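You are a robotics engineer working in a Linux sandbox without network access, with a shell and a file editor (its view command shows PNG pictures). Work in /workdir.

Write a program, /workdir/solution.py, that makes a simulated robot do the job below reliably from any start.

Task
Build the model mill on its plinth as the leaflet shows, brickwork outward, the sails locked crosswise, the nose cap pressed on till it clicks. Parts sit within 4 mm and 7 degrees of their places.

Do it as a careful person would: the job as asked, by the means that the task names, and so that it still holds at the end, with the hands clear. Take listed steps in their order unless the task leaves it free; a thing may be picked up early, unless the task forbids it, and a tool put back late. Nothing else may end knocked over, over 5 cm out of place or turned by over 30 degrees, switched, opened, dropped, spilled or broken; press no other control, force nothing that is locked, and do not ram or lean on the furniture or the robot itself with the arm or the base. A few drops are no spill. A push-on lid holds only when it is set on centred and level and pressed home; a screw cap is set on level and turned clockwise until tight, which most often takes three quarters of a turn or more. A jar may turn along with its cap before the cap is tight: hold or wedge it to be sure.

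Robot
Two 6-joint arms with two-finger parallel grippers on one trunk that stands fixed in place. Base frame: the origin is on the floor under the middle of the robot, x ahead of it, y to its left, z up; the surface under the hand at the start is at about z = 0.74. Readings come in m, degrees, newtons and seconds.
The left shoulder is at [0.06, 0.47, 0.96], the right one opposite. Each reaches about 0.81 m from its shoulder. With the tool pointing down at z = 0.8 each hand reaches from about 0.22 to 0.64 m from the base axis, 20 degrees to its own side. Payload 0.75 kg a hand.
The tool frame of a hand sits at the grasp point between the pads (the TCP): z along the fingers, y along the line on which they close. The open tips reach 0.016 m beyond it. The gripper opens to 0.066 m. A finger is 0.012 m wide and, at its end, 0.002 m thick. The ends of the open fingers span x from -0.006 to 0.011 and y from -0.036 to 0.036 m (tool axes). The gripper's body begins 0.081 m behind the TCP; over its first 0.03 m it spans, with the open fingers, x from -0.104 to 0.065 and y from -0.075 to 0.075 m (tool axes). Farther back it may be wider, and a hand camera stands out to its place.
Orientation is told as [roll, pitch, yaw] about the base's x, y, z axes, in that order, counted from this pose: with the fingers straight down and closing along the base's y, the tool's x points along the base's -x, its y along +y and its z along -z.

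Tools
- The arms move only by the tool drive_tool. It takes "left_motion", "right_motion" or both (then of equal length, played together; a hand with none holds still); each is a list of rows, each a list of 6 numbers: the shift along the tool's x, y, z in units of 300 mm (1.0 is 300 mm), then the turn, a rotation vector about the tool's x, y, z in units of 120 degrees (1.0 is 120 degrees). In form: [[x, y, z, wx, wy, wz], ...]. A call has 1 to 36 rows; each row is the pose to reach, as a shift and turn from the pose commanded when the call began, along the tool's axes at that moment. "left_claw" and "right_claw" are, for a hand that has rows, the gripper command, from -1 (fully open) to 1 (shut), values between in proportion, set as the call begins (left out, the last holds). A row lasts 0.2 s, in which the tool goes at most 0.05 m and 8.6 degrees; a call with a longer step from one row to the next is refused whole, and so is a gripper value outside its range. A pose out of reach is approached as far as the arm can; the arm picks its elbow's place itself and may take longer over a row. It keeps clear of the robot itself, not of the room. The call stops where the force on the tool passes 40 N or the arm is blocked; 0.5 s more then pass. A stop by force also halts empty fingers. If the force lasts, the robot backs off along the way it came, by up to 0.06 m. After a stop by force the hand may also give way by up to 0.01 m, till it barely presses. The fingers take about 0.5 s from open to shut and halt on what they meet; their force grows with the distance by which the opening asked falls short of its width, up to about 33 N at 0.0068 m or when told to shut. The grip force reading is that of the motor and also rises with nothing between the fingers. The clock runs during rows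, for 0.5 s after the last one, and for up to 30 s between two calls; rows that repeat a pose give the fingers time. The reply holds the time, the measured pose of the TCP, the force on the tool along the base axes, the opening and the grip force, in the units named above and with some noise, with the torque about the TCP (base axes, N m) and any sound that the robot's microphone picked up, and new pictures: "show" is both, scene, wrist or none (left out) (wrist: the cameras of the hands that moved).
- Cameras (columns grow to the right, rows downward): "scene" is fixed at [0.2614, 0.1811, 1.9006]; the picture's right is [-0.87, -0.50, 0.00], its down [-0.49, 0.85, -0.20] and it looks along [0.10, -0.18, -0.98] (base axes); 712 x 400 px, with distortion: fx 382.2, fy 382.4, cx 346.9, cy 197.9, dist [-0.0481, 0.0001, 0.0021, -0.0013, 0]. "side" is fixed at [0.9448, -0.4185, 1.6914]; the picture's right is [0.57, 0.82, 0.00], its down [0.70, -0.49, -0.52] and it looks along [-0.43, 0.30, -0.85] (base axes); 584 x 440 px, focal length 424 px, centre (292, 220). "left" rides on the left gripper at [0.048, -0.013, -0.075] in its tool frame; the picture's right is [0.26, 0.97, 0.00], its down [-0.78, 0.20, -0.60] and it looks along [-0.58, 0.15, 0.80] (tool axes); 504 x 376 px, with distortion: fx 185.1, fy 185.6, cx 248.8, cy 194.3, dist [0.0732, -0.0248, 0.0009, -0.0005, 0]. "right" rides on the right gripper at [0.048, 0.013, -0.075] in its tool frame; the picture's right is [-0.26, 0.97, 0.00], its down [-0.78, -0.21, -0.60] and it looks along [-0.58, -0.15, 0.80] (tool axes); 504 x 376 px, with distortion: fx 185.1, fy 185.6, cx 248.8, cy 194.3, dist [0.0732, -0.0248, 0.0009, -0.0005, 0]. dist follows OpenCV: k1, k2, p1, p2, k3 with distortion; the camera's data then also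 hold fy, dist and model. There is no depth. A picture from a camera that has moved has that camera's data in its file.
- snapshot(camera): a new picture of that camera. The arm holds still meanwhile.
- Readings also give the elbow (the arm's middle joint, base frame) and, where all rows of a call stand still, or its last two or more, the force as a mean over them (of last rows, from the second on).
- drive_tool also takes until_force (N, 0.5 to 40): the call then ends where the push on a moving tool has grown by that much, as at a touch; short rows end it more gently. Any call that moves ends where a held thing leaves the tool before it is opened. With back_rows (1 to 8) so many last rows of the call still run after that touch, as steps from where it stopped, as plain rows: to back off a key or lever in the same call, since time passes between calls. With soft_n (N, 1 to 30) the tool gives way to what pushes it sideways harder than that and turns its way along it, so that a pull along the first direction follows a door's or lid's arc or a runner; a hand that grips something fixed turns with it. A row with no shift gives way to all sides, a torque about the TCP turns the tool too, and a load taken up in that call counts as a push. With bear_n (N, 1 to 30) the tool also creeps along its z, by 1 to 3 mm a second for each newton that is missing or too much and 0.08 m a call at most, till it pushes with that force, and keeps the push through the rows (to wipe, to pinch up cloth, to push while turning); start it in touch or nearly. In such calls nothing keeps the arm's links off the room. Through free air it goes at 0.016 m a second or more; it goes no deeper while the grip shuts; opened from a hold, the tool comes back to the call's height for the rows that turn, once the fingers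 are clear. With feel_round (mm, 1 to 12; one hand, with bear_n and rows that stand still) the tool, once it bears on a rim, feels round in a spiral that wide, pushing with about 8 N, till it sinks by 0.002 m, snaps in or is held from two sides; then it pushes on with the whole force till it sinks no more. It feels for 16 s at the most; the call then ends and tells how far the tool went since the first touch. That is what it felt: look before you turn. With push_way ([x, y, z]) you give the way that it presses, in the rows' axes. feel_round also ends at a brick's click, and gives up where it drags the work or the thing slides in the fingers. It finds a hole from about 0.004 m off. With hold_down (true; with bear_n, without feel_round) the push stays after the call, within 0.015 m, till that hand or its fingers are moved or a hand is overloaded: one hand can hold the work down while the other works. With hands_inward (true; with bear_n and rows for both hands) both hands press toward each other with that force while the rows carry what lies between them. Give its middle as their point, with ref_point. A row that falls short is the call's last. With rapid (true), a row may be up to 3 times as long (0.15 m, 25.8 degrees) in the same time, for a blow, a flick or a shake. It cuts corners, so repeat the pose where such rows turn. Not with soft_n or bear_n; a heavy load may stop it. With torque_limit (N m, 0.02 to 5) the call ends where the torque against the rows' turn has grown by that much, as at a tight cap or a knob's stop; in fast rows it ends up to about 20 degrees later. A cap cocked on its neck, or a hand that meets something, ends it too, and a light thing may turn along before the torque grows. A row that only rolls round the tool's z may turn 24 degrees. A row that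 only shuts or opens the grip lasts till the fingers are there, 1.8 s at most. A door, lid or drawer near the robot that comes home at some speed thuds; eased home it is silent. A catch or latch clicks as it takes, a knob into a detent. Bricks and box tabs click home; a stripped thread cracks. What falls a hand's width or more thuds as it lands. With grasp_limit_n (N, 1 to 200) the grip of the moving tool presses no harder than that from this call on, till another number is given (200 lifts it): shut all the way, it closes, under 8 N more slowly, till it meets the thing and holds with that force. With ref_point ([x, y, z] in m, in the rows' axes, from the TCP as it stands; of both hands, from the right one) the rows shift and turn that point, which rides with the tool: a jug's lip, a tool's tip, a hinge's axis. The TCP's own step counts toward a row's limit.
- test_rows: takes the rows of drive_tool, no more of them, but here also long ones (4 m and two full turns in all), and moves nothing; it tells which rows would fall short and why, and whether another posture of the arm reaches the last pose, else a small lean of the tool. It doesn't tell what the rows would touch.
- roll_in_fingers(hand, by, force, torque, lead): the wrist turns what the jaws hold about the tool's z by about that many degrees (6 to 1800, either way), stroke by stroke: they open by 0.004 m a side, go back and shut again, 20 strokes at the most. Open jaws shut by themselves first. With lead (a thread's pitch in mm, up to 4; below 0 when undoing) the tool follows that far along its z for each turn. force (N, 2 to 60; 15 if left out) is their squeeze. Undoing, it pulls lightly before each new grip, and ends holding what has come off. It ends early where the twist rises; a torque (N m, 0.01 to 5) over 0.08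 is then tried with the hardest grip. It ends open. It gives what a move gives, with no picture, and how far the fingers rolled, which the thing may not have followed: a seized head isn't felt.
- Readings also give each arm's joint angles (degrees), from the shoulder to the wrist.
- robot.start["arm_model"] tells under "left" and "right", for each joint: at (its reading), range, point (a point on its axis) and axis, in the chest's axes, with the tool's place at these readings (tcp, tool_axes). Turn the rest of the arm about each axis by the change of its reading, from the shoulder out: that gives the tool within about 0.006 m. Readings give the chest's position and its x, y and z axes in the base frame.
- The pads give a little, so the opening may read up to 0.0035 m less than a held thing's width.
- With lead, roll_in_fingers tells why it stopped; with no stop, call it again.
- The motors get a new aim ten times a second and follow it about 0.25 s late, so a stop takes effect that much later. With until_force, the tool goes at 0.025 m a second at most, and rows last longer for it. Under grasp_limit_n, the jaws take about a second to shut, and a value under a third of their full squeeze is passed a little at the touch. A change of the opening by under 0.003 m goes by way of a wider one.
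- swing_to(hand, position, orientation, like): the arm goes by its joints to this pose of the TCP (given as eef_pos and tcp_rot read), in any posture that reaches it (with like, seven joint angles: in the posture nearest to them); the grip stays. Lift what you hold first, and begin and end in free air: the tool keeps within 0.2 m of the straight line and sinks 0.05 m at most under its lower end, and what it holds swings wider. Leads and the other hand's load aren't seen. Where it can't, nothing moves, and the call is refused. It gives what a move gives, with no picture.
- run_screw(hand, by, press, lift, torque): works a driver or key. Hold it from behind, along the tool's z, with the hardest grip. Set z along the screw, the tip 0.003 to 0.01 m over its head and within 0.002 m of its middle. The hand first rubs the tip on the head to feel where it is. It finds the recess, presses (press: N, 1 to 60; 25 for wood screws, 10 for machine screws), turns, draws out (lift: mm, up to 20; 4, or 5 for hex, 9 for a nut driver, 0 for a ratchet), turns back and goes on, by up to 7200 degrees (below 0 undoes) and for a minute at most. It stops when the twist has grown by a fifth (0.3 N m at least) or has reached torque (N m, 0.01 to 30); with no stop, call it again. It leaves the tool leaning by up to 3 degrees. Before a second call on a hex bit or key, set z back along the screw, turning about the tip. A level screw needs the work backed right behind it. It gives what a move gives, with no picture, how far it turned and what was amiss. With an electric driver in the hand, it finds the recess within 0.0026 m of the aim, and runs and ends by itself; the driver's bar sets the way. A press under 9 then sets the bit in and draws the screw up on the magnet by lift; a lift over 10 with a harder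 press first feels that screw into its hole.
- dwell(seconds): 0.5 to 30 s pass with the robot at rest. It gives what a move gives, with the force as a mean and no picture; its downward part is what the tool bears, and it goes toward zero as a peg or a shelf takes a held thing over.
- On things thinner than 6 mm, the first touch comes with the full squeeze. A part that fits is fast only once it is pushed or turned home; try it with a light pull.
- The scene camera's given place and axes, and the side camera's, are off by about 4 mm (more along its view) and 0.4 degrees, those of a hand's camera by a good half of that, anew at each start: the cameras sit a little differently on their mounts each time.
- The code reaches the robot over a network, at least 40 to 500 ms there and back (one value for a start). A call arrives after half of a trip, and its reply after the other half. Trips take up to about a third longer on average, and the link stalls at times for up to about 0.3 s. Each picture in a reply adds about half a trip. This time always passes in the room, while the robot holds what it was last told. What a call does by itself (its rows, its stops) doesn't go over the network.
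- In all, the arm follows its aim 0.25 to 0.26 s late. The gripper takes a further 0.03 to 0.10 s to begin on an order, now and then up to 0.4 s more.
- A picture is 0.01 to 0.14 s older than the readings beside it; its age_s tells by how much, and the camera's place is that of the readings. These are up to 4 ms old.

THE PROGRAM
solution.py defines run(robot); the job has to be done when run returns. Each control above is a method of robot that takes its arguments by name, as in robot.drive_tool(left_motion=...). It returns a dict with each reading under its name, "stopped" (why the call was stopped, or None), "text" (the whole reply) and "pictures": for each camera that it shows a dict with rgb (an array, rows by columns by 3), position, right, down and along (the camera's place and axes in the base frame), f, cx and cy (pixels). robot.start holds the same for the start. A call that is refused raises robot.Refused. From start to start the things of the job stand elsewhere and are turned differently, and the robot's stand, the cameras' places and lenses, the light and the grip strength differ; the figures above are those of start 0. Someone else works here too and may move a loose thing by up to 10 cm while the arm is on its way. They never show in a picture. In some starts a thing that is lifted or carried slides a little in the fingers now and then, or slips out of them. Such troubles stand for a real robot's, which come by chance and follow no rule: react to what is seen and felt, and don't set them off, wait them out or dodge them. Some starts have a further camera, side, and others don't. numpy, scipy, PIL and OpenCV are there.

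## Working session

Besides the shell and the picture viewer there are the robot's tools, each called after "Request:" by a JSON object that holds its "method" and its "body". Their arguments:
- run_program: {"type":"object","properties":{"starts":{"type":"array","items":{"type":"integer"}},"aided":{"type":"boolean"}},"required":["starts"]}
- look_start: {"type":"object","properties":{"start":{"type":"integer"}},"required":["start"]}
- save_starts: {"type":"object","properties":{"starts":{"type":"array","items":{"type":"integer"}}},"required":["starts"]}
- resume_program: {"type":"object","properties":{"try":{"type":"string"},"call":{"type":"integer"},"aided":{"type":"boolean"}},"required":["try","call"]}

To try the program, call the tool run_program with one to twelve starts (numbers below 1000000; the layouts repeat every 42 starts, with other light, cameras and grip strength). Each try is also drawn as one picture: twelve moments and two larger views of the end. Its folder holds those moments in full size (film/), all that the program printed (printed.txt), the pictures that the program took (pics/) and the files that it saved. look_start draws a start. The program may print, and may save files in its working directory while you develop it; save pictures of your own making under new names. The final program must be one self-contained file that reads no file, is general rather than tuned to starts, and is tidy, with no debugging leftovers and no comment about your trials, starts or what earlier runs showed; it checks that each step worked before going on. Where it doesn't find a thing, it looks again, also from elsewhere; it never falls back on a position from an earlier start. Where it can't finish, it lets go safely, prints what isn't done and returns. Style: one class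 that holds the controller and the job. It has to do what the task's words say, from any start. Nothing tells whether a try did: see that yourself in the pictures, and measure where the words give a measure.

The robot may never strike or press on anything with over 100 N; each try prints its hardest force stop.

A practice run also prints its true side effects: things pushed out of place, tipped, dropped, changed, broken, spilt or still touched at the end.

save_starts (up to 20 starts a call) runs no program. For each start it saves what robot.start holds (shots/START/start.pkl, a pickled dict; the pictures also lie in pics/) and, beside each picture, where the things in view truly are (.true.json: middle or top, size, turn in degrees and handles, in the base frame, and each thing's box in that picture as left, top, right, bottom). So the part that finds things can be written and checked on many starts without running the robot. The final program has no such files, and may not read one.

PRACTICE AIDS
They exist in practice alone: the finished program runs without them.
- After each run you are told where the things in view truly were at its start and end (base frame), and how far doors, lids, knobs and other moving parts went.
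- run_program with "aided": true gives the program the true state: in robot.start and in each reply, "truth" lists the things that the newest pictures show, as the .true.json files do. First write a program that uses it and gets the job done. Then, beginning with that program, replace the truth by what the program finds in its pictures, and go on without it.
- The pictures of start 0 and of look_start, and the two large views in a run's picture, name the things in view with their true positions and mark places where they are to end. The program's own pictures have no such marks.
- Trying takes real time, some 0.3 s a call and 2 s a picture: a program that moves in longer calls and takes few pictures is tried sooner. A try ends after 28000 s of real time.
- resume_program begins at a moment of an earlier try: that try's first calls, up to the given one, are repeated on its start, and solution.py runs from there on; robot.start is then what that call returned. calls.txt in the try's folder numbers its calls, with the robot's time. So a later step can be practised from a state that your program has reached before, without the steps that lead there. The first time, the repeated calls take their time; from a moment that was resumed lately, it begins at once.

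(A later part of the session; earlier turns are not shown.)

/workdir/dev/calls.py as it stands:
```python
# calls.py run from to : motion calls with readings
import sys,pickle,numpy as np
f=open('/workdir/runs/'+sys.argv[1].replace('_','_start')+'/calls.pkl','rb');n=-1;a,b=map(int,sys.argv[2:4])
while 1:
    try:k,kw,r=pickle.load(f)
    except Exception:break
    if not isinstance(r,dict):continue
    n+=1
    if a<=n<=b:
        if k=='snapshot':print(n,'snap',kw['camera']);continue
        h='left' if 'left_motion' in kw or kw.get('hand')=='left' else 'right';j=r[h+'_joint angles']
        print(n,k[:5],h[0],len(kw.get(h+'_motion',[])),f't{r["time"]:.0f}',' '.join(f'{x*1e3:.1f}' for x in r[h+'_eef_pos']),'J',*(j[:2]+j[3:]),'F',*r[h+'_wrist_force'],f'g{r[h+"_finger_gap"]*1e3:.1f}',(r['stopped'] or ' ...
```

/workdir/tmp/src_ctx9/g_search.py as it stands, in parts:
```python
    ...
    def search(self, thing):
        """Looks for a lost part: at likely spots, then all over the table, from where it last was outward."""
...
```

```bash
cd /workdir; cp -r src tmp/src_run022; for s in 88 89 92 93 99 100 101 104 107 110 113 117; do echo == $s; grep -E "TROUBLE|END|SURVEY|SOUND" runs/022_start$s/log.txt | cut -c1-170 | head -16; done
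```

```text
== 88
[70 t112 c45] SURVEY widestor:0.68 medistor:0.69
   SOUND 1039 heard: snap
[1054 t1781 c220] END 20 nose cap 263
== 89
[70 t102 c63] SURVEY door:0.65 widestor:0.63 medistor:0.69
[197 t334 c80] TROUBLE the right window wall does not go in add/fit/fit/pass_gate
   SOUND 1064 heard: snap
[1080 t1656 c193] END 20 nose cap 262
== 92
[70 t114 c89] SURVEY doorwall:0.58 leftwall:0.69 door:0.46 deck:0.67 widestor:0.61 narrstor:0.55
[183 t328 c106] TROUBLE the left arm does not reach that far add/fit/fit/pass_gate/line_up/settle/glide/follow
[294 t531 c123] TROUBLE the doorstep is not where it was seen add/fetch/pick_up/inspect/inspect
   SOUND 1039 heard: snap
[1055 t1834 c249] END 20 nose cap 264
== 93
[70 t104 c55] SURVEY door:0.54 widestor:0.68
[215 t354 c81] TROUBLE the right window wall does not go in add/fit/fit/pass_gate
[343 t534 c94] TROUBLE no grasp was found for the doorstep add/fetch/pick_up/choose_pick
[347 t543 c96] TROUBLE the doorstep is not where it was seen add/fetch/pick_up/inspect/inspect
[601 t941 c128] TROUBLE the right railing does not go in add/fit/fit/pass_gate
[732 t1158 c144] TROUBLE the medium storey is not where the hand is add/fetch/pick_up/take/take/close_on
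[738 t1170 c145] TROUBLE the medium storey is not where it was seen add/fetch/pick_up/inspect/inspect
   SOUND 1175 heard: snap
[1191 t1861 c212] END 20 nose cap 272
== 99
[71 t128 c75] SURVEY door:0.47 widestor:0.59
[327 t596 c105] TROUBLE the doorstep is not where it was seen add/fetch/pick_up/inspect/inspect
   SOUND 1047 heard: snap
[1061 t1952 c219] END 20 nose cap 273
== 100
[72 t127 c69] SURVEY doorwall:0.60 door:0.49 widestor:0.66
[211 t417 c91] TROUBLE the right window wall does not go in add/fit/fit/pass_gate
[342 t637 c107] TROUBLE no grasp was found for the doorstep add/fetch/pick_up/choose_pick
[347 t652 c109] TROUBLE no grasp was found for the doorstep add/fetch/pick_up/choose_pick
[352 t666 c110] TROUBLE the doorstep is not where it was seen add/fetch/pick_up/inspect/inspect
[870 t1677 c177] TROUBLE the ring does not go home add/fit/fit/press_home
   SOUND 1062 heard: snap
[1077 t2033 c208] END 20 nose cap 266
== 101
[71 t108 c32] SURVEY 
[273 t437 c57] TROUBLE the door wall does not go in add/fit/fit/pass_gate
[1058 t1609 c154] TROUBLE the light sail does not go home add/fit/fit/press_home
[1112 t1690 c167] TROUBLE the light sail does not go home add/fit/fit/press_home
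   SOUND 1219 heard: snap
[1235 t1871 c188] END 20 nose cap 266
== 104
[68 t125 c80] SURVEY door:0.66 widestor:0.59 medistor:0.60
   SOUND 1118 heard: snap
[1134 t2178 c244] END 20 nose cap 267
== 107
[69 t113 c72] SURVEY door:0.59 widestor:0.46 medistor:0.48 narrstor:0.70
[211 t393 c94] TROUBLE the right window wall does not go in add/fit/fit/pass_gate
   SOUND 997 heard: snap
[1013 t1758 c202] END 20 nose cap 265
== 110
[71 t107 c57] SURVEY widestor:0.20?
[786 t1285 c164] TROUBLE the fantail left the right hand add/fetch/pick_up/take/take/draw_out/glide/follow/send/check_move
[800 t1319 c173] TROUBLE no grasp was found for the fantail add/fetch/pick_up/choose_pick
[804 t1331 c176] TROUBLE no grasp was found for the fantail add/fetch/pick_up/choose_pick
[809 t1344 c178] TROUBLE no grasp was found for the fantail add/fetch/pick_up/choose_pick
[813 t1353 c180] TROUBLE no grasp was found for the fantail add/fetch/pick_up/choose_pick
[817 t1363 c183] TROUBLE no grasp was found for the fantail add/fetch/pick_up/choose_pick
[821 t1372 c187] TROUBLE no grasp was found for the fantail add/fetch/pick_up/choose_pick
[826 t1386 c190] TROUBLE no grasp was found for the fantail add/fetch/pick_up/choose_pick
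[830 t1395 c193] TROUBLE no grasp was found for the fantail add/fetch/pick_up/choose_pick
[834 t1404 c196] TROUBLE no grasp was found for the fantail add/fetch/pick_up/choose_pick
[836 t1411 c196] END 14 head 284
== 113
[71 t113 c37] SURVEY leftwall:0.70 door:0.70
[268 t461 c68] TROUBLE the right window wall does not go in add/fit/fit/pass_gate
[334 t567 c76] TROUBLE the left arm does not reach that far add/fit/fit/pass_gate/line_up/settle/glide/follow
[546 t928 c103] TROUBLE the right arm does not reach that far add/fit/fit/pass_gate/line_up/settle/glide/follow
[547 t931 c103] TROUBLE the doorstep cannot be seated as it is held add/fetch
[547 t931 c103] TROUBLE the doorstep cannot be seated as it is held add/fetch
[547 t931 c103] TROUBLE the doorstep cannot be seated as it is held add/fetch
[547 t931 c103] TROUBLE the doorstep cannot be seated as it is held add/fetch
[547 t931 c103] TROUBLE the doorstep cannot be seated as it is held add/fetch
[547 t931 c103] TROUBLE the doorstep cannot be seated as it is held add/fetch
[547 t931 c104] TROUBLE the doorstep cannot be seated as it is held add/fetch
[547 t931 c104] TROUBLE the doorstep cannot be seated as it is held add/fetch
[547 t931 c104] TROUBLE the doorstep cannot be seated as it is held add/fetch
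[547 t931 c104] TROUBLE there is no room for the doorstep 
[547 t931 c104] TROUBLE there is no room for the doorstep 
[547 t931 c104] TROUBLE there is no room for the doorstep 
== 117
[70 t129 c55] SURVEY medistor:0.69 lighsail:0.69
   SOUND 1060 heard: snap
[1075 t2100 c203] END 20 nose cap 263
```

```bash
cd /workdir; ls runs/022_start88/film; python3 -c "
import cv2,glob
for f in sorted(glob.glob('runs/022_start88/film/*'))[-3:]: print(f,cv2.imread(f).shape)
print(cv2.imread('runs/022_start88/film.png').shape)"
```

```text
00_0s.png
01_39s.png
02_89s.png
03_175s.png
04_285s.png
05_442s.png
06_608s.png
07_791s.png
08_976s.png
09_1210s.png
10_1494s.png
11_1781s.png
runs/022_start88/film/09_1210s.png (400, 640, 3)
runs/022_start88/film/10_1494s.png (400, 640, 3)
runs/022_start88/film/11_1781s.png (400, 640, 3)
(1000, 1280, 3)
```

```bash
cd /workdir; cat > dev/ends.py <<'EOF'
import sys,cv2,glob,numpy as np
run=sys.argv[1];I=[]
for d in sorted(glob.glob(f'runs/{run}_start*'),key=lambda d:int(d.split('start')[1])):
    if len(sys.argv)>2 and d.split('start')[1] not in sys.argv[2:]:continue
    P=sorted(glob.glob(d+'/pics/*.png'),key=lambda f:int(f.split('/')[-1].split('_')[0]))[-2:]
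    for f in P:
        i=cv2.imread(f);i=(255*(i/255)**.8).astype(np.uint8)[20:330,70:440];cv2.putText(i,d.split('start')[1],(5,20),0,.7,(0,255,255),2);I.append(i)
while len(I)%4:I.append(0*I[0])
cv2.imwrite('tmp/a.png',np.vstack([np.hstack(I[k:k+4]) for k in range(0,len(I),4)]))
EOF
python3 dev/ends.py 022 88 89 92 93 99 100 101 104 107 117
```

```text
(no output)
```

View /workdir/tmp/a.png

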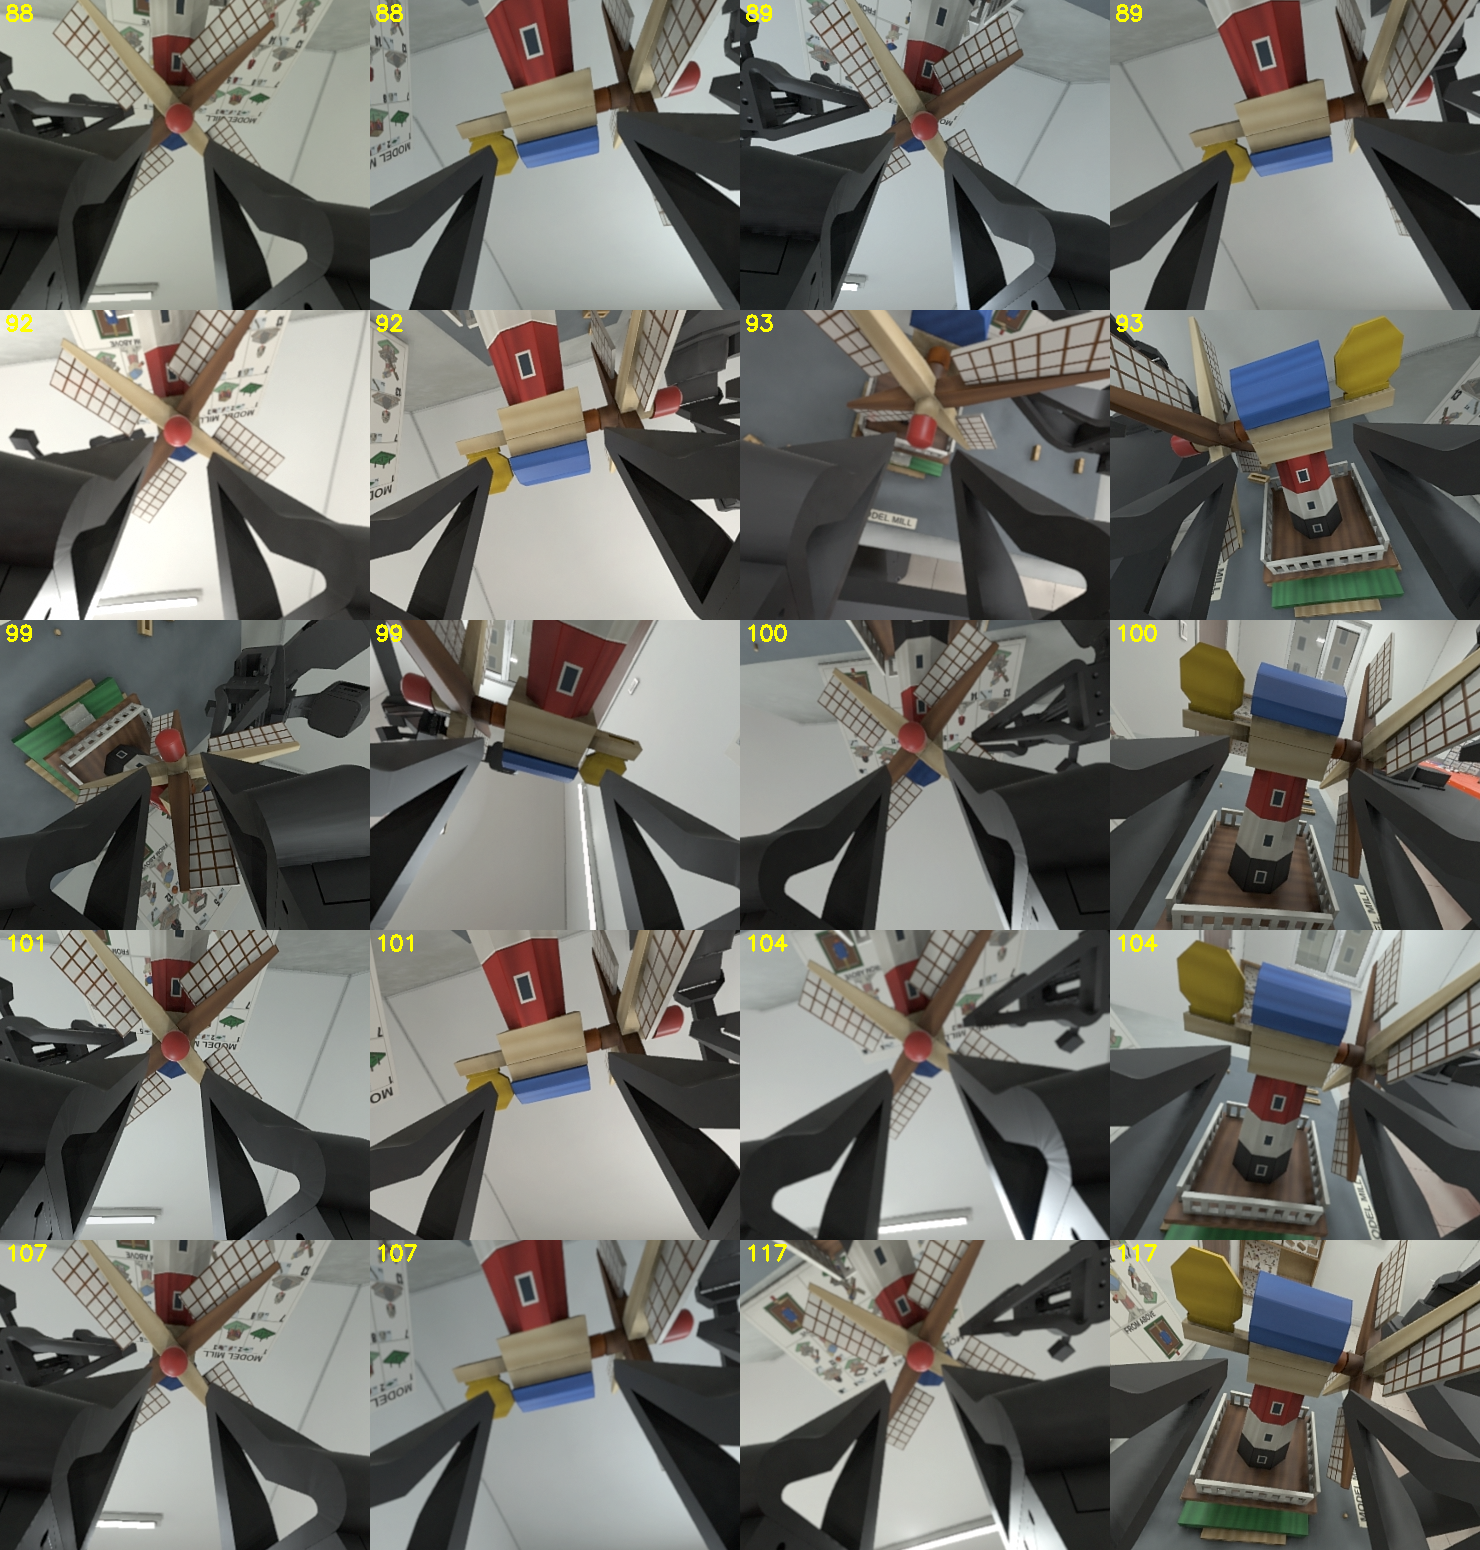

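View /workdir/runs/022_start93/film.png

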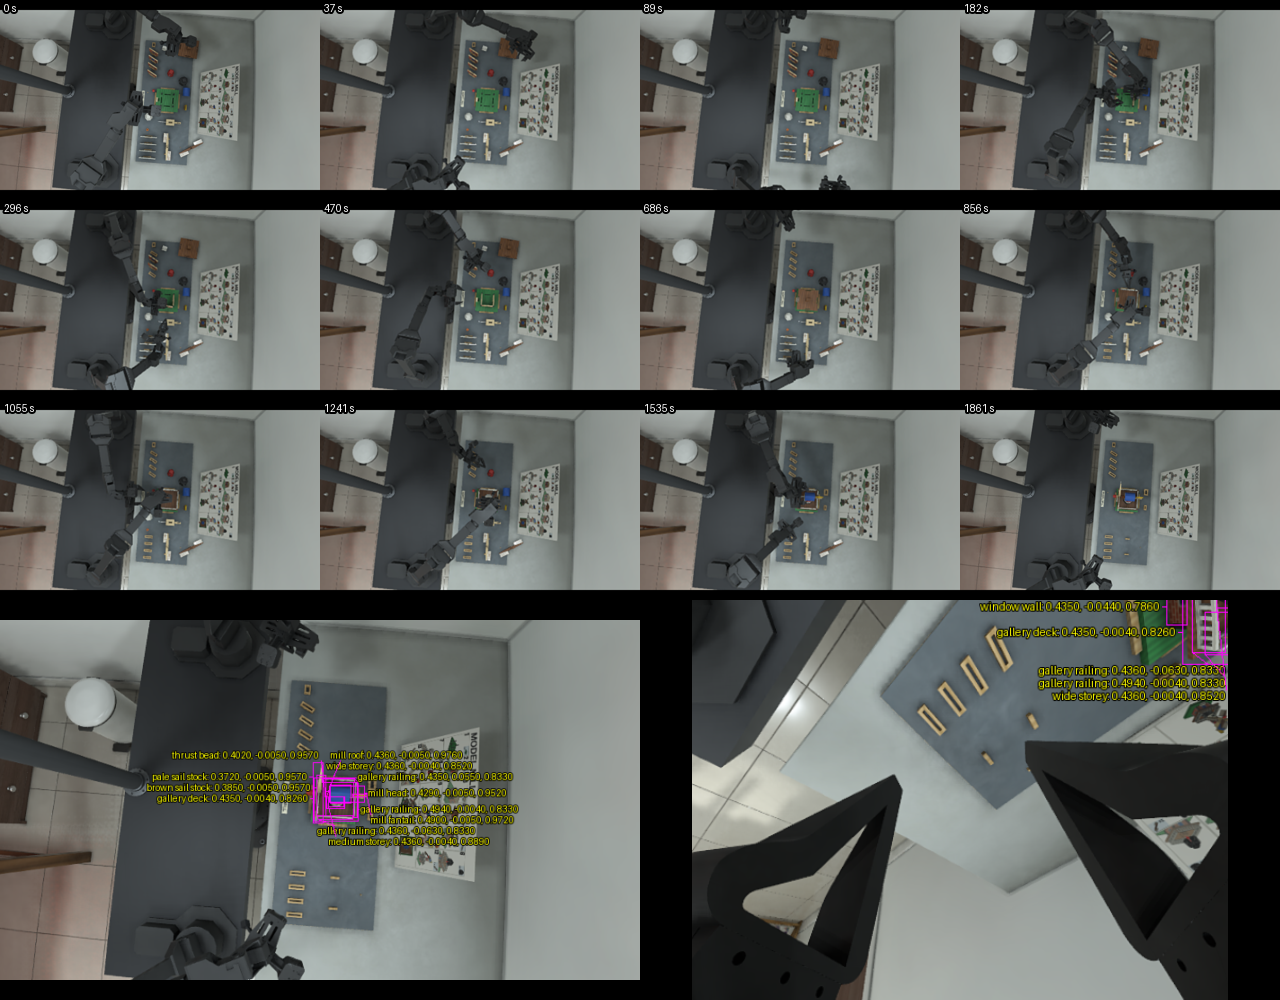

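```bash
cd /workdir; cat dev/st.sh dev/lg.sh; bash dev/st.sh 022_110 "fantail" 'STEP|lined' | head -40 | cut -c1-170; echo; grep -n "fantail" runs/022_start110/log.txt | head -10 | cut -c1-170
```

```text
# st.sh run "step" [drop] : log of one step
d=/workdir/runs/${1/_/_start}; awk -v s="STEP $2" '/STEP /{on=index($0,s)>0} on' $d/log.txt | grep -Ev "${3:-look}" | sed -E 's/^\[([0-9]+) t[0-9]+ c[0-9]+\] +/\1 /; s/ mat:\.[5-9][0-9]//; s/-0\.0/0/g; s/\.0\b//g; s/([ [v-])0\./\1./g; s/ add\/.*\// </' | cut -c1-150
# lg.sh run from to [regex-to-drop]
d=/workdir/runs/${1/_/_start}; awk -v a=${2:-0} -v b=${3:-99999} '{if(match($0,/^\[[0-9]+/))n=substr($0,2,RLENGTH-1)+0; if(n>=a&&n<=b)print}' $d/log.txt | grep -Ev "${4:-NOTHING}" | sed -E 's/^\[([0-9]+) t[0-9]+ c[0-9]+\] +/\1 /; s/ mat:\.[5-9][0-9]//; s/-0\.0/0/g; s/\.0\b//g; s/([ [-])0\./\1./g' | cut -c1-170
773 take right fantail cost 14.7 w 4 slant 27 at [-11.8 -.4 23.6] dir [.8 -.5 -.4]
777 look r fant:.80
780 look r fant:.75
782 look r fant:.72
784 drawn .7 [-1.49 -1.65  5.  ]
785 drawn 1 [ .56  .97 17.35]
786 took gap 7.3 .2 
786 TROUBLE the fantail left the right hand <check_move
786 search fantail
792 look s deck:.34
793 look s
796 look r
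796 found .70 [143.5 -35.4 9.7] up [0 1 0]
798 look r
800 look r backrail:.35
800 look r fant:.71
800 look r backrail:.35 fant:.71
800 inspect fantail .66 [.8 3.5 -.3 -.6 -.9 7.3] at [142.9 -36 13.4] up [.1 1 0]
800 TROUBLE no grasp was found for the fantail <choose_pick
802 look r
804 look r
804 look r fant:.76
804 look r fant:.75
804 inspect fantail .72 [.2 -.5 -.2 -.7 2 -3.8] at [142.4 -36.4 13.1] up [0 1 0]
804 TROUBLE no grasp was found for the fantail <choose_pick
806 look r
809 look r
809 look r fant:.74
809 look r fant:.62
809 inspect fantail .61 [.2 1 .6 2 -1.6 -.5] at [142.1 -35.9 13.6] up [0 1 0]
809 TROUBLE no grasp was found for the fantail <choose_pick
811 look r fronrail:.48
813 look r
813 look r fronrail:.48 fant:.74
813 look r fant:.73
813 inspect fantail .67 [.1 .1 -.1 -.4 1.3 -.6] at [141.6 -36.3 13.6] up [0 1 0]
813 TROUBLE no grasp was found for the fantail <choose_pick
815 look r
817 look r
817 look r fant:.75

493:[773 t1249 c157] STEP fantail
494:[773 t1249 c163]  take right fantail cost 14.7 w 4 slant 27 at [-11.8 -0.4 23.6] dir [0.8 -0.5 -0.4]
501:[786 t1285 c164] TROUBLE the fantail left the right hand add/fetch/pick_up/take/take/draw_out/glide/follow/send/check_move
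502:[786 t1285 c164] STEP fantail
503:[786 t1285 c164]  search fantail
512:[800 t1319 c173]  inspect fantail 0.66 [0.8 3.5 -0.3 -0.6 -0.9 7.3] at [142.9 -36.0 13.4] up [0.1 1.0 0.0]
513:[800 t1319 c173] TROUBLE no grasp was found for the fantail add/fetch/pick_up/choose_pick
514:[800 t1319 c173] STEP fantail
519:[804 t1331 c175]  inspect fantail 0.72 [0.2 -0.5 -0.2 -0.7 2.0 -3.8] at [142.4 -36.4 13.1] up [0.0 1.0 0.0]
520:[804 t1331 c176] TROUBLE no grasp was found for the fantail add/fetch/pick_up/choose_pick
```

```bash
cd /workdir; for s in 88 89 92 93 99 100 101 104 107 110 113 117; do echo == $s; grep -A9 -E "take .* fantail" runs/022_start$s/log.txt | grep -E "take|drawn|took" | cut -d']' -f2- | cut -c1-130; done
```

```text
== 88
  take left fantail cost 16.7 w 37 slant 9 at [-0.5 -1.4 17.5] dir [-0.2 -0.5 -0.9]
   drawn 0 [ 0.5  -1.1  13.68]
  took gap 37.1 36.9 [1.3 0.2 1.9 -1.2 1.4 -0.1]
  take left back window wall cost 0.6 w 6 slant 0 at [0.0 0.0 41.0] dir [-0.3 0.0 -1.0]
  take left fantail cost 15.9 w 37 slant 0 at [0.0 2.0 20.3] dir [-0.0 -1.0 -0.1]
  took gap 35.9 35.9 [-2.2 0.0 1.3 -0.3 0.2 -0.2]
== 89
  take right fantail cost 0.6 w 4 slant 0 at [0.0 0.0 24.0] dir [0.7 -0.0 -0.7]
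   drawn 0 [-0.28 -0.71 12.06]
  took gap 2.8 2.8 [0.2 0.2 0.2 0.1 -0.5 0.0]
== 92
  take right fantail cost 0.5 w 4 slant 0 at [0.0 -0.0 24.0] dir [0.7 -0.0 -0.7]
   drawn 0 [ 0.39  0.17 14.95]
  took gap 2.6 2.6 [-0.3 0.2 -0.0 -0.4 4.8 0.3]
== 93
  take right fantail cost 0.6 w 4 slant 0 at [0.0 0.0 24.0] dir [0.7 -0.0 -0.7]
   drawn 0 [-0.75 -0.45 11.17]
   drawn 0.7 [-0.79  2.95 14.04]
  took gap 3.2 3.2 [-0.1 0.0 0.1 0.1 0.1 0.0]
== 99
  take right fantail cost 2.7 w 4 slant 9 at [-3.8 -0.0 29.8] dir [0.8 -0.2 -0.6]
   drawn 0.7 [-2.36 -0.32  8.21]
   drawn 1 [ 3.51  1.9  20.06]
  took gap 4.5 3.6 [-0.3 0.2 -0.5 -8.9 -0.1 0.7]
== 100
  take right fantail cost 3.5 w 4 slant 9 at [-3.8 -0.0 29.8] dir [0.8 -0.2 -0.6]
   drawn 0.7 [ 0.1 -1.2 13.7]
  took gap 4.4 2.6 [-1.3 0.0 0.6 -9.1 0.4 0.9]
== 101
  take right fantail cost 0.5 w 4 slant 0 at [0.0 -0.0 24.0] dir [0.7 -0.0 -0.7]
   drawn 0 [ 0.23  0.22 16.64]
  took gap 2.6 2.6 [-0.4 0.1 -0.1 0.1 0.7 0.5]
== 104
  take right fantail cost 10.4 w 4 slant 27 at [-11.8 -0.4 23.6] dir [0.8 -0.5 -0.4]
   drawn 0.7 [-2.36  0.96  4.85]
   drawn 1 [-0.08  1.39 17.39]
  took gap 7.2 3.1 [-0.8 0.5 0.2 -27.0 -0.0 0.1]
== 107
  take right fantail cost 2.7 w 4 slant 9 at [-3.8 -0.0 29.8] dir [0.8 -0.2 -0.6]
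   drawn 0.7 [ 3.14 -1.53 17.46]
  took gap 4.7 3.0 [-1.1 0.0 -0.4 -9.0 0.6 0.7]
== 110
  take right fantail cost 14.7 w 4 slant 27 at [-11.8 -0.4 23.6] dir [0.8 -0.5 -0.4]
   drawn 0.7 [-1.49 -1.65  5.  ]
   drawn 1 [ 0.56  0.97 17.35]
  took gap 7.3 0.2 
 TROUBLE the fantail left the right hand add/fetch/pick_up/take/take/draw_out/glide/follow/send/check_move
== 113
== 117
  take left fantail cost 25.1 w 4 slant -27 at [12.0 -0.4 23.4] dir [-0.5 -0.5 -0.7]
   drawn 0.7 [-1.77 -2.61 12.43]
  took gap 7.6 2.9 [-4.7 1.0 -1.0 30.0 -0.2 -0.8]
  take left roof cost 10.1 w 54 slant -9 at [-0.7 -2.1 10.4] dir [-0.2 -0.5 -0.9]
  take left fantail cost 0.3 w 4 slant 0 at [0.0 0.0 24.0] dir [-0.7 0.0 -0.7]
  took gap 2.9 2.9 [0.6 -0.1 -0.8 0.0 -0.4 -0.6]
```

```bash
cd /workdir; cat src/d_arm.py | sed -n 75,215p; cat dev/show.py; python3 dev/calls.py 022_110 781 787
```

```text
        return x, side * (gap / MM / 2 - 0.2 + 7.3 * (14.7 - z) / 72), z

    def slab(*corners):
        return np.array([point for x, z, thick in corners for point in (inner(x, z), (x, side * (gap / MM / 2 + thick), z))])

    blade = slab((-1.1, 15.9, 1.4), (9, 15.9, 1.4), (20.2, -41.3, 27.1), (-19.9, -54.3, 21.9), (-27.5, -58.3, 21.9), (12, -58.3, 22))
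    knuckle = slab(*[(18.9 + x, z - 49.8, 25.9) for x, z, _ in circle(17.6, 0)])
    carriage = slab(*[(x, z, 32) for x in (-18.3, 19.4) for z in (-58.3, -70.3)])
    window = np.array([inner(*at) for at in ((-16.7, -55.3), (2.8, -1.8), (11, -43), (20.2, -52.9), (19.1, -55.3))])
    return [blade, knuckle, carriage], [(window, -Y * side)]


def jaws_model():
    (solids, marks), (more_solids, more_marks) = (finger_outline(side, WIDEST) for side in (1, -1))
    return fixture(solids + more_solids, marks + more_marks, pitch=0.7)


def hand_balls():
    """Balls that wrap a shut hand with some room to spare, and the way each moves as the fingers open."""
    balls = []
    for depth, side in itertools.product((1.2, 3.8, 7, 11, 16, 22, 29, 38, 49, 62), (-1, 1)):
        radius = 0.9 + 0.16 * depth
        for x in np.linspace(radius - 1.1 - 0.34 * depth, 9 - radius + 0.26 * depth, 4 if depth < 20 else 3):
            balls.append((x, side * (0.1 * depth + radius), 16 - depth, radius + 0.8 + 0.08 * depth, side / 2 / MM))
    balls += [(0, y, -89, 33, 0) for y in (-42, -14, 14, 42)] + [(*corner, 21, 0) for corner in box(22, 124, (-97, -80))]
    balls += [(43, -10, -88, 30, 0), (43, 10, -88, 30, 0), (-90, 0, -122, 42, 0), (-55, 0, -122, 40, 0)]
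    balls += [(0, 0, -125, 50, 0), (-5, 0, -165, 50, 0), (-5, 0, -200, 54, 0)]
    balls = np.array(balls) * MM
    return balls[:, :4], np.outer(balls[:, 4], [0, 1, 0, 0])


SHUT_HAND, HAND_OPENING = hand_balls()


def hand_at(tools, gap, load=np.zeros((0, 4))):
    """The balls of a hand and of what it holds, for one or many tool poses and openings."""
    balls = np.vstack([SHUT_HAND, load]) + np.multiply.outer(gap, np.vstack([HAND_OPENING, 0 * load]))
    centres = carry_each(tools, balls[..., :3])
    return np.concatenate([centres, np.broadcast_to(balls[..., 3:], centres.shape[:-1] + (1,))], -1)


def least_gap(balls, others):
    """The least distance between each set of balls and one other set."""
    centres, points = balls[..., :3].astype(np.float32), others[:, :3].astype(np.float32)
    squares = (centres ** 2).sum(-1)[..., None] - 2 * centres @ points.T + (points ** 2).sum(-1)
    return ((np.sqrt(np.maximum(squares, 0)) - others[:, 3].astype(np.float32)).min(-1) - balls[..., 3]).min(-1)


# ---------------------------------------------------------------- grasps

STANDOFF, LIFT = 35 * MM, 30 * MM
# A part that is hard to get at is taken askew or by the very tips: the slant, and how much less deep.
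MAKESHIFTS = np.array([(slant * DEG, less * MM) for less in (0, 2, 4.5) for slant in (0, -9, 9, -18, 18, -27, 27, -36, 36)])
LET_FALL = 4 * MM  # a part that is laid down may be let go this far up, if the fingertips are in the way
MEETING_PLACES = np.array([(-110, y, z) for y in (-110, -40, 30) for z in (100, 160)]) * MM  # over the mat
PASSING, LAYING = 5.0, 4.0  # costs of handing a part over, and of laying it down or taking it up again


def opening(width):
    return np.minimum(width + 13 * MM, WIDEST)


def crowding(gaps, balls):
    """The cost of the gaps that a set of balls leaves to its surroundings; grazing them is a last resort."""
    costs, grazing = 2 * np.maximum(1 - gaps / (0.3 * balls[..., 3] + 3 * MM), 0) ** 2, -gaps.min(-1) / MM
    return np.where(grazing < 3.5, costs.max(-1) + 0.1 * costs.sum(-1) + (grazing > 0.9) * (10 + 8 * grazing), np.inf)


def makeshift(tools, widths, slant, less):
    """Grasps with the line of closing slanted, and so much deeper that both fingers still reach."""
    tools = tools @ pose(PINCH, X * slant) @ pose(-PINCH - Z * less)
    return shifted(tools, tools[..., :3, 2] * np.expand_dims(widths, -1) * abs(np.sin(slant)) / 2)


def straddles(model, tools, widths):
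    balls = np.hstack([hand_at(tools @ place(z=-back), widths) for back in (-1, 15)])
    return gaps_to(model, np.eye(4), balls.reshape(-1, 4), 5 * MM).reshape(len(tools), -1).min(1)


def tools_for(grips, pitch):
    """The tool's poses all round each grip's line of closing, with their widths and costs."""
    found = []
    for (point, line, width, cost), side in itertools.product(grips, (1, -1)):
        ways = rotation(np.outer(np.arange(0, 360, pitch) * DEG, line)) @ (X if line[2] else Z)
        found += [(tool @ pose(-PINCH), width * MM, cost) for tool in frames_of(np.array(point) * MM, line * side, ways)]
    return map(np.array, zip(*found))


def grasps_of(model):
    """The ways to hold a part: the tool's poses in the part's axes, with their widths and costs."""
    if model.grasps is None:
        tools, widths, costs = tools_for(model.grips, model.grip_pitch)
        fine = np.minimum(straddles(model, tools, widths), straddles(model, tools, opening(widths))) > -1.3 * MM
        tools, widths, costs = tools[fine], widths[fine], costs[fine]
        rooms = np.array([straddles(model, makeshift(tools, widths, *how), opening(widths)) for how in MAKESHIFTS])
        x, _, z = carry_each(np.linalg.inv(tools), model.points).T
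        bites = 17 * MM - np.where(np.abs(x - PINCH[0]) < 9 * MM, z, PINCH[2]).min(0) - MAKESHIFTS[:, 1:]
        twisting = np.maximum((widths < 7 * MM) * bites / (9 * MM), 1)  # a deep bite askew jams a thin part in its holder
        extras = (twisting * MAKESHIFTS[:, :1] / (14 * DEG)) ** 2 + (MAKESHIFTS[:, 1:] / (1.2 * MM)) ** 2
        extras += (np.maximum(7 * MM - bites, 0) / MM) ** 2
        extras[(rooms < np.minimum(rooms[0] - 0.3 * MM, MM)) | (bites < 3 * MM)] = np.inf
        model.grasps = Record(tools=tools, widths=widths, costs=costs, extras=extras, passing=None)
    return model.grasps


def passing_costs(model, tool, width):
    """The cost of handing a part, held so, to each grasp of the other hand, for each likeness."""
    grasps = grasps_of(model)
    takers = inverse(tool) @ model.likenesses[:, None] @ grasps.tools
    spacing = np.linalg.norm(carry_each(takers, PINCH[None])[..., 0, :] - PINCH, axis=-1) + np.abs(grasps.widths - width) / 2
    worth = (takers[..., 2, 2] < 0.4) & (spacing > 14 * MM)
    costs = np.full(worth.shape, np.inf)
    widths = np.broadcast_to(grasps.widths, worth.shape)[worth]
    gaps = least_gap(hand_at(takers[worth], widths + 6 * MM), hand_at(np.eye(4), width + 6 * MM))
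    costs[worth] = np.where(gaps > 4 * MM, PASSING + 5 * np.maximum(1 - gaps / (20 * MM), 0) ** 2, np.inf)
    return costs + grasps.costs


def laying_costs(model, tools, widths, letting_go):
    """The cost of laying a part down, or taking it up, for each way it can rest, each likeness and each grasp;
    and which way is up then in the part's axes, for a part may be let go at a tilt from which it falls back."""
    def height(ups):
        return -(ups @ (model.corners - model.balance).T).min(-1)

    tools = model.likenesses[:, None] @ tools
    balls, backward = hand_at(shifted(tools, -model.balance), opening(widths)), -tools[..., :3, 2]
    tilts = np.arange(0, 71 if letting_go else 21, 10)[:, None, None, None] * DEG
    lowest, results = height(np.array(model.rests)[:, 2]).min(), []
    for rest in model.rests:
        up, wobbly = rest[2], height(unit(circle(1, 1)) @ rest).min() < height(rest[2])
        ups = unit(up * np.cos(tilts) + unit(backward - up * (backward @ up)[..., None]) * np.sin(tilts))
        heights = height(ups)
        falls_back = np.logical_and.accumulate(np.diff(heights, axis=0) > 0)[1:] | (tilts[:-2, ..., 0] == 0)
        gaps = np.sum(balls[..., :3] * ups[..., None, :], -1) - balls[..., 3] + heights[..., None] + 2 * MM
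        costs = LAYING + (heights - heights[0]) / (5 * MM) + 1 - np.sum(backward * ups, -1)
        costs += crowding(gaps + LET_FALL * letting_go, balls) + letting_go * (heights[0] / lowest - 1 + 7 * wobbly)
        costs = np.where(falls_back, costs[:-2], np.inf)
        results.append((costs.min(0), np.take_along_axis(ups, costs.argmin(0)[None, ..., None], 0)[0]))
    return map(np.array, zip(*results))
# show.py run n[:x,y,w,h,scale][o] ...   raw pictures (o: overlay) of call numbers
import sys,pickle,cv2,numpy as np,glob
d=glob.glob('/workdir/runs/'+sys.argv[1].replace('_','_start'))[0];f=open(d+'/calls.pkl','rb');L=[]
while 1:
    try:c=pickle.load(f)
    except Exception:break
    if isinstance(c[2],dict):L.append(c)
n0=L[0][1].get('n',0)
I=[]
for a in sys.argv[2:]:
    o=a.endswith('o');a=a.rstrip('o');n,*c=a.split(':');n=int(n)
    im=cv2.imread(f'{d}/ov/{n:04d}.jpg') if o else (255*(cv2.imdecode(list(L[n-n0][2]['pictures'].values())[0]['rgb'],1)[...,::-1]/255)**.8).astype(np.uint8);k=2 if o else 1
    x,y,w,h,s=map(float,c[0].split(',')) if c else (0,0,im.shape[1]/k,im.shape[0]/k,1)
    im=cv2.resize(im[int(y*k):int((y+h)*k),int(x*k):int((x+w)*k)],None,fx=s/k,fy=s/k,interpolation=cv2.INTER_CUBIC if s>k else cv2.INTER_AREA);cv2.putText(im,str(n),(3,14),0,.5,(0,255,255),1);I.append(im)
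h=max(i.shape[0] for i in I);w=max(i.shape[1] for i in I);cols=min(len(I),max(1,1520//w));O=np.zeros((h*-(-len(I)//cols),w*cols,3),np.uint8)
for k,i in enumerate(I):O[k//cols*h:k//cols*h+i.shape[0],k%cols*w:k%cols*w+i.shape[1]]=i
cv2.imwrite('/workdir/tmp/a.png',O)
781 drive r 4 t1270 656.8 -56.6 796.4 J 26.3 69.4 45.1 78.1 33.0 -109.7 F -6.0 -3.0 2.2 g16.7 
782 snap right
783 drive r 1 t1272 656.1 -55.8 796.9 J 26.3 69.4 44.8 77.7 33.4 -109.6 F -6.6 -3.1 1.3 g7.3 
784 drive r 21 t1277 654.5 -57.6 801.7 J 26.2 68.1 46.1 76.4 33.5 -108.2 F 4.2 2.6 -4.9 g6.3 
785 drive r 29 t1284 656.5 -55.0 814.0 J 26.3 67.3 45.9 76.8 33.5 -107.9 F 2.6 1.0 -0.4 g5.6 
786 drive r 5 t1285 655.7 -55.0 827.6 J 26.3 65.6 46.7 75.6 34.1 -107.0 F -0.5 -0.8 1.9 g0.2 stopped in row 5 
787 drive l 21 t1290 288.6 365.2 1030.8 J 24.6 -26.6 121.8 0.1 75.0 85.3 F 1.4 -0.7 0.3 g65.9 
```

```bash
cd /workdir; python3 dev/show.py 022_110 782:130,90,240,180,2 798:130,90,240,180,2 800:130,90,240,180,2; python3 - <<'EOF'
import pickle,re
for run in ('104','117','99','100','107'):
    log=open(f'/workdir/runs/022_start{run}/log.txt').read()
    m=re.search(r'\[(\d+) [^\]]*\]  take \w+ fantail',log);n=int(m.group(1))
    import subprocess
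    print(run);print(''.join(l+'\n' for l in subprocess.run(['python3','dev/calls.py',f'022_{run}',str(n+8),str(n+17)],capture_output=True,text=True,cwd='/workdir').stdout.split('\n') if 'drive' in l and float(re.search(r' g([\d.]+)',l).group(1))<10))
EOF
```

```text
104
834 drive r 1 t1629 650.8 -61.1 791.9 J 27.3 65.8 52.6 83.4 27.6 -112.7 F -4.9 -2.4 1.4 g7.2 
835 drive r 21 t1634 648.5 -60.2 796.8 J 27.5 64.8 53.3 81.6 27.5 -110.7 F 8.3 4.4 -5.2 g6.7 
836 drive r 29 t1642 650.8 -59.7 809.3 J 27.5 63.7 53.5 81.7 27.6 -110.8 F -4.2 -2.7 1.4 g3.7 
837 drive r 5 t1644 651.2 -59.9 822.4 J 27.4 62.2 54.0 79.9 27.8 -108.6 F 2.8 0.6 -1.9 g3.7 
838 drive r 1 t1645 651.1 -59.8 822.5 J 27.4 62.2 54.0 79.9 27.9 -108.6 F 3.9 2.5 -2.9 g3.1 
840 drive r 30 t1654 512.4 -20.7 1123.1 J 52.8 30.1 50.0 -32.2 56.0 41.1 F -0.2 -0.2 -3.2 g3.1 
841 drive r 16 t1658 565.7 1.2 1025.4 J 54.8 52.3 33.1 -53.9 61.4 68.0 F -7.0 -10.9 -2.4 g3.1 

117
82 drive l 1 t180 652.4 64.8 790.0 J 30.8 68.7 35.6 21.2 37.9 -64.7 F -2.6 1.1 0.1 g7.6 
83 drive l 21 t185 650.7 62.4 802.4 J 31.0 67.3 35.9 20.7 38.9 -63.8 F 10.9 -6.8 -1.4 g5.9 
84 drive l 5 t187 652.9 64.2 821.5 J 30.9 65.5 35.9 19.7 40.2 -62.6 F 9.1 -7.2 -1.0 g3.4 
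85 drive l 1 t188 652.5 64.2 821.0 J 30.9 65.6 35.8 19.7 40.5 -62.6 F -2.4 1.0 -1.6 g2.9 
87 drive l 31 t197 506.3 397.2 823.6 J 5.0 51.9 58.8 9.9 100.5 18.7 F -3.5 0.6 -0.4 g2.9 

99
752 drive r 1 t1392 603.8 -53.1 802.0 J 26.9 65.0 46.6 58.9 47.5 -97.9 F -4.6 -1.8 -0.2 g4.5 
753 drive r 21 t1397 601.5 -53.5 810.2 J 26.9 63.6 47.6 58.3 47.9 -97.3 F -1.9 -2.0 -3.2 g4.1 
754 drive r 29 t1404 607.5 -51.3 822.0 J 26.8 63.7 45.5 57.8 48.5 -95.7 F 0.5 0.1 0.3 g3.6 
755 drive r 4 t1406 604.9 -52.9 831.0 J 26.8 62.0 46.8 56.9 49.0 -94.8 F 10.7 4.1 -2.2 g3.6 
756 drive r 1 t1407 604.8 -52.9 830.7 J 26.8 62.0 46.9 56.9 48.9 -94.9 F 10.0 5.1 -2.2 g3.6 

100
753 drive r 1 t1449 596.8 -45.9 791.7 J 28.0 67.0 42.9 53.6 49.5 -91.5 F -1.4 -1.0 0.6 g4.4 
754 drive r 21 t1454 597.2 -47.3 805.3 J 27.9 65.4 43.3 52.4 50.3 -90.0 F -2.6 -2.4 0.5 g3.6 
755 drive r 5 t1456 597.3 -47.2 818.4 J 27.9 63.9 43.7 51.8 50.9 -88.9 F 7.2 3.1 -2.1 g3.6 
756 drive r 1 t1457 596.7 -47.0 818.7 J 27.9 63.9 43.7 51.9 51.1 -89.0 F -2.2 -0.4 -0.5 g2.6 
759 drive r 36 t1470 525.5 -0.4 1042.9 J 57.5 48.0 34.4 -48.7 69.4 62.5 F -2.0 -2.3 0.1 g2.6 

107
733 drive r 1 t1286 613.3 -60.9 808.8 J 25.4 65.6 45.4 62.0 48.9 -91.6 F 2.6 0.7 -0.9 g4.7 
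734 drive r 21 t1291 616.2 -62.5 826.3 J 25.1 64.1 45.2 61.1 49.7 -90.1 F 4.5 1.5 -1.3 g3.6 
735 drive r 5 t1292 613.6 -62.7 838.3 J 25.1 62.4 46.1 60.2 50.4 -88.9 F 6.4 2.4 -1.6 g3.6 
736 drive r 1 t1294 613.6 -63.1 837.6 J 25.1 62.4 46.1 59.8 50.4 -88.8 F 1.9 1.0 -2.3 g3.0 
738 drive r 36 t1303 529.5 -11.4 1026.1 J 55.2 46.0 38.5 -42.1 67.7 66.0 F -7.5 -10.9 -3.1 g3.0 
739 drive r 3 t1304 530.2 -11.4 1019.8 J 55.2 46.6 38.4 -42.4 67.9 66.1 F -1.8 -2.3 -1.2 g3.0 
```

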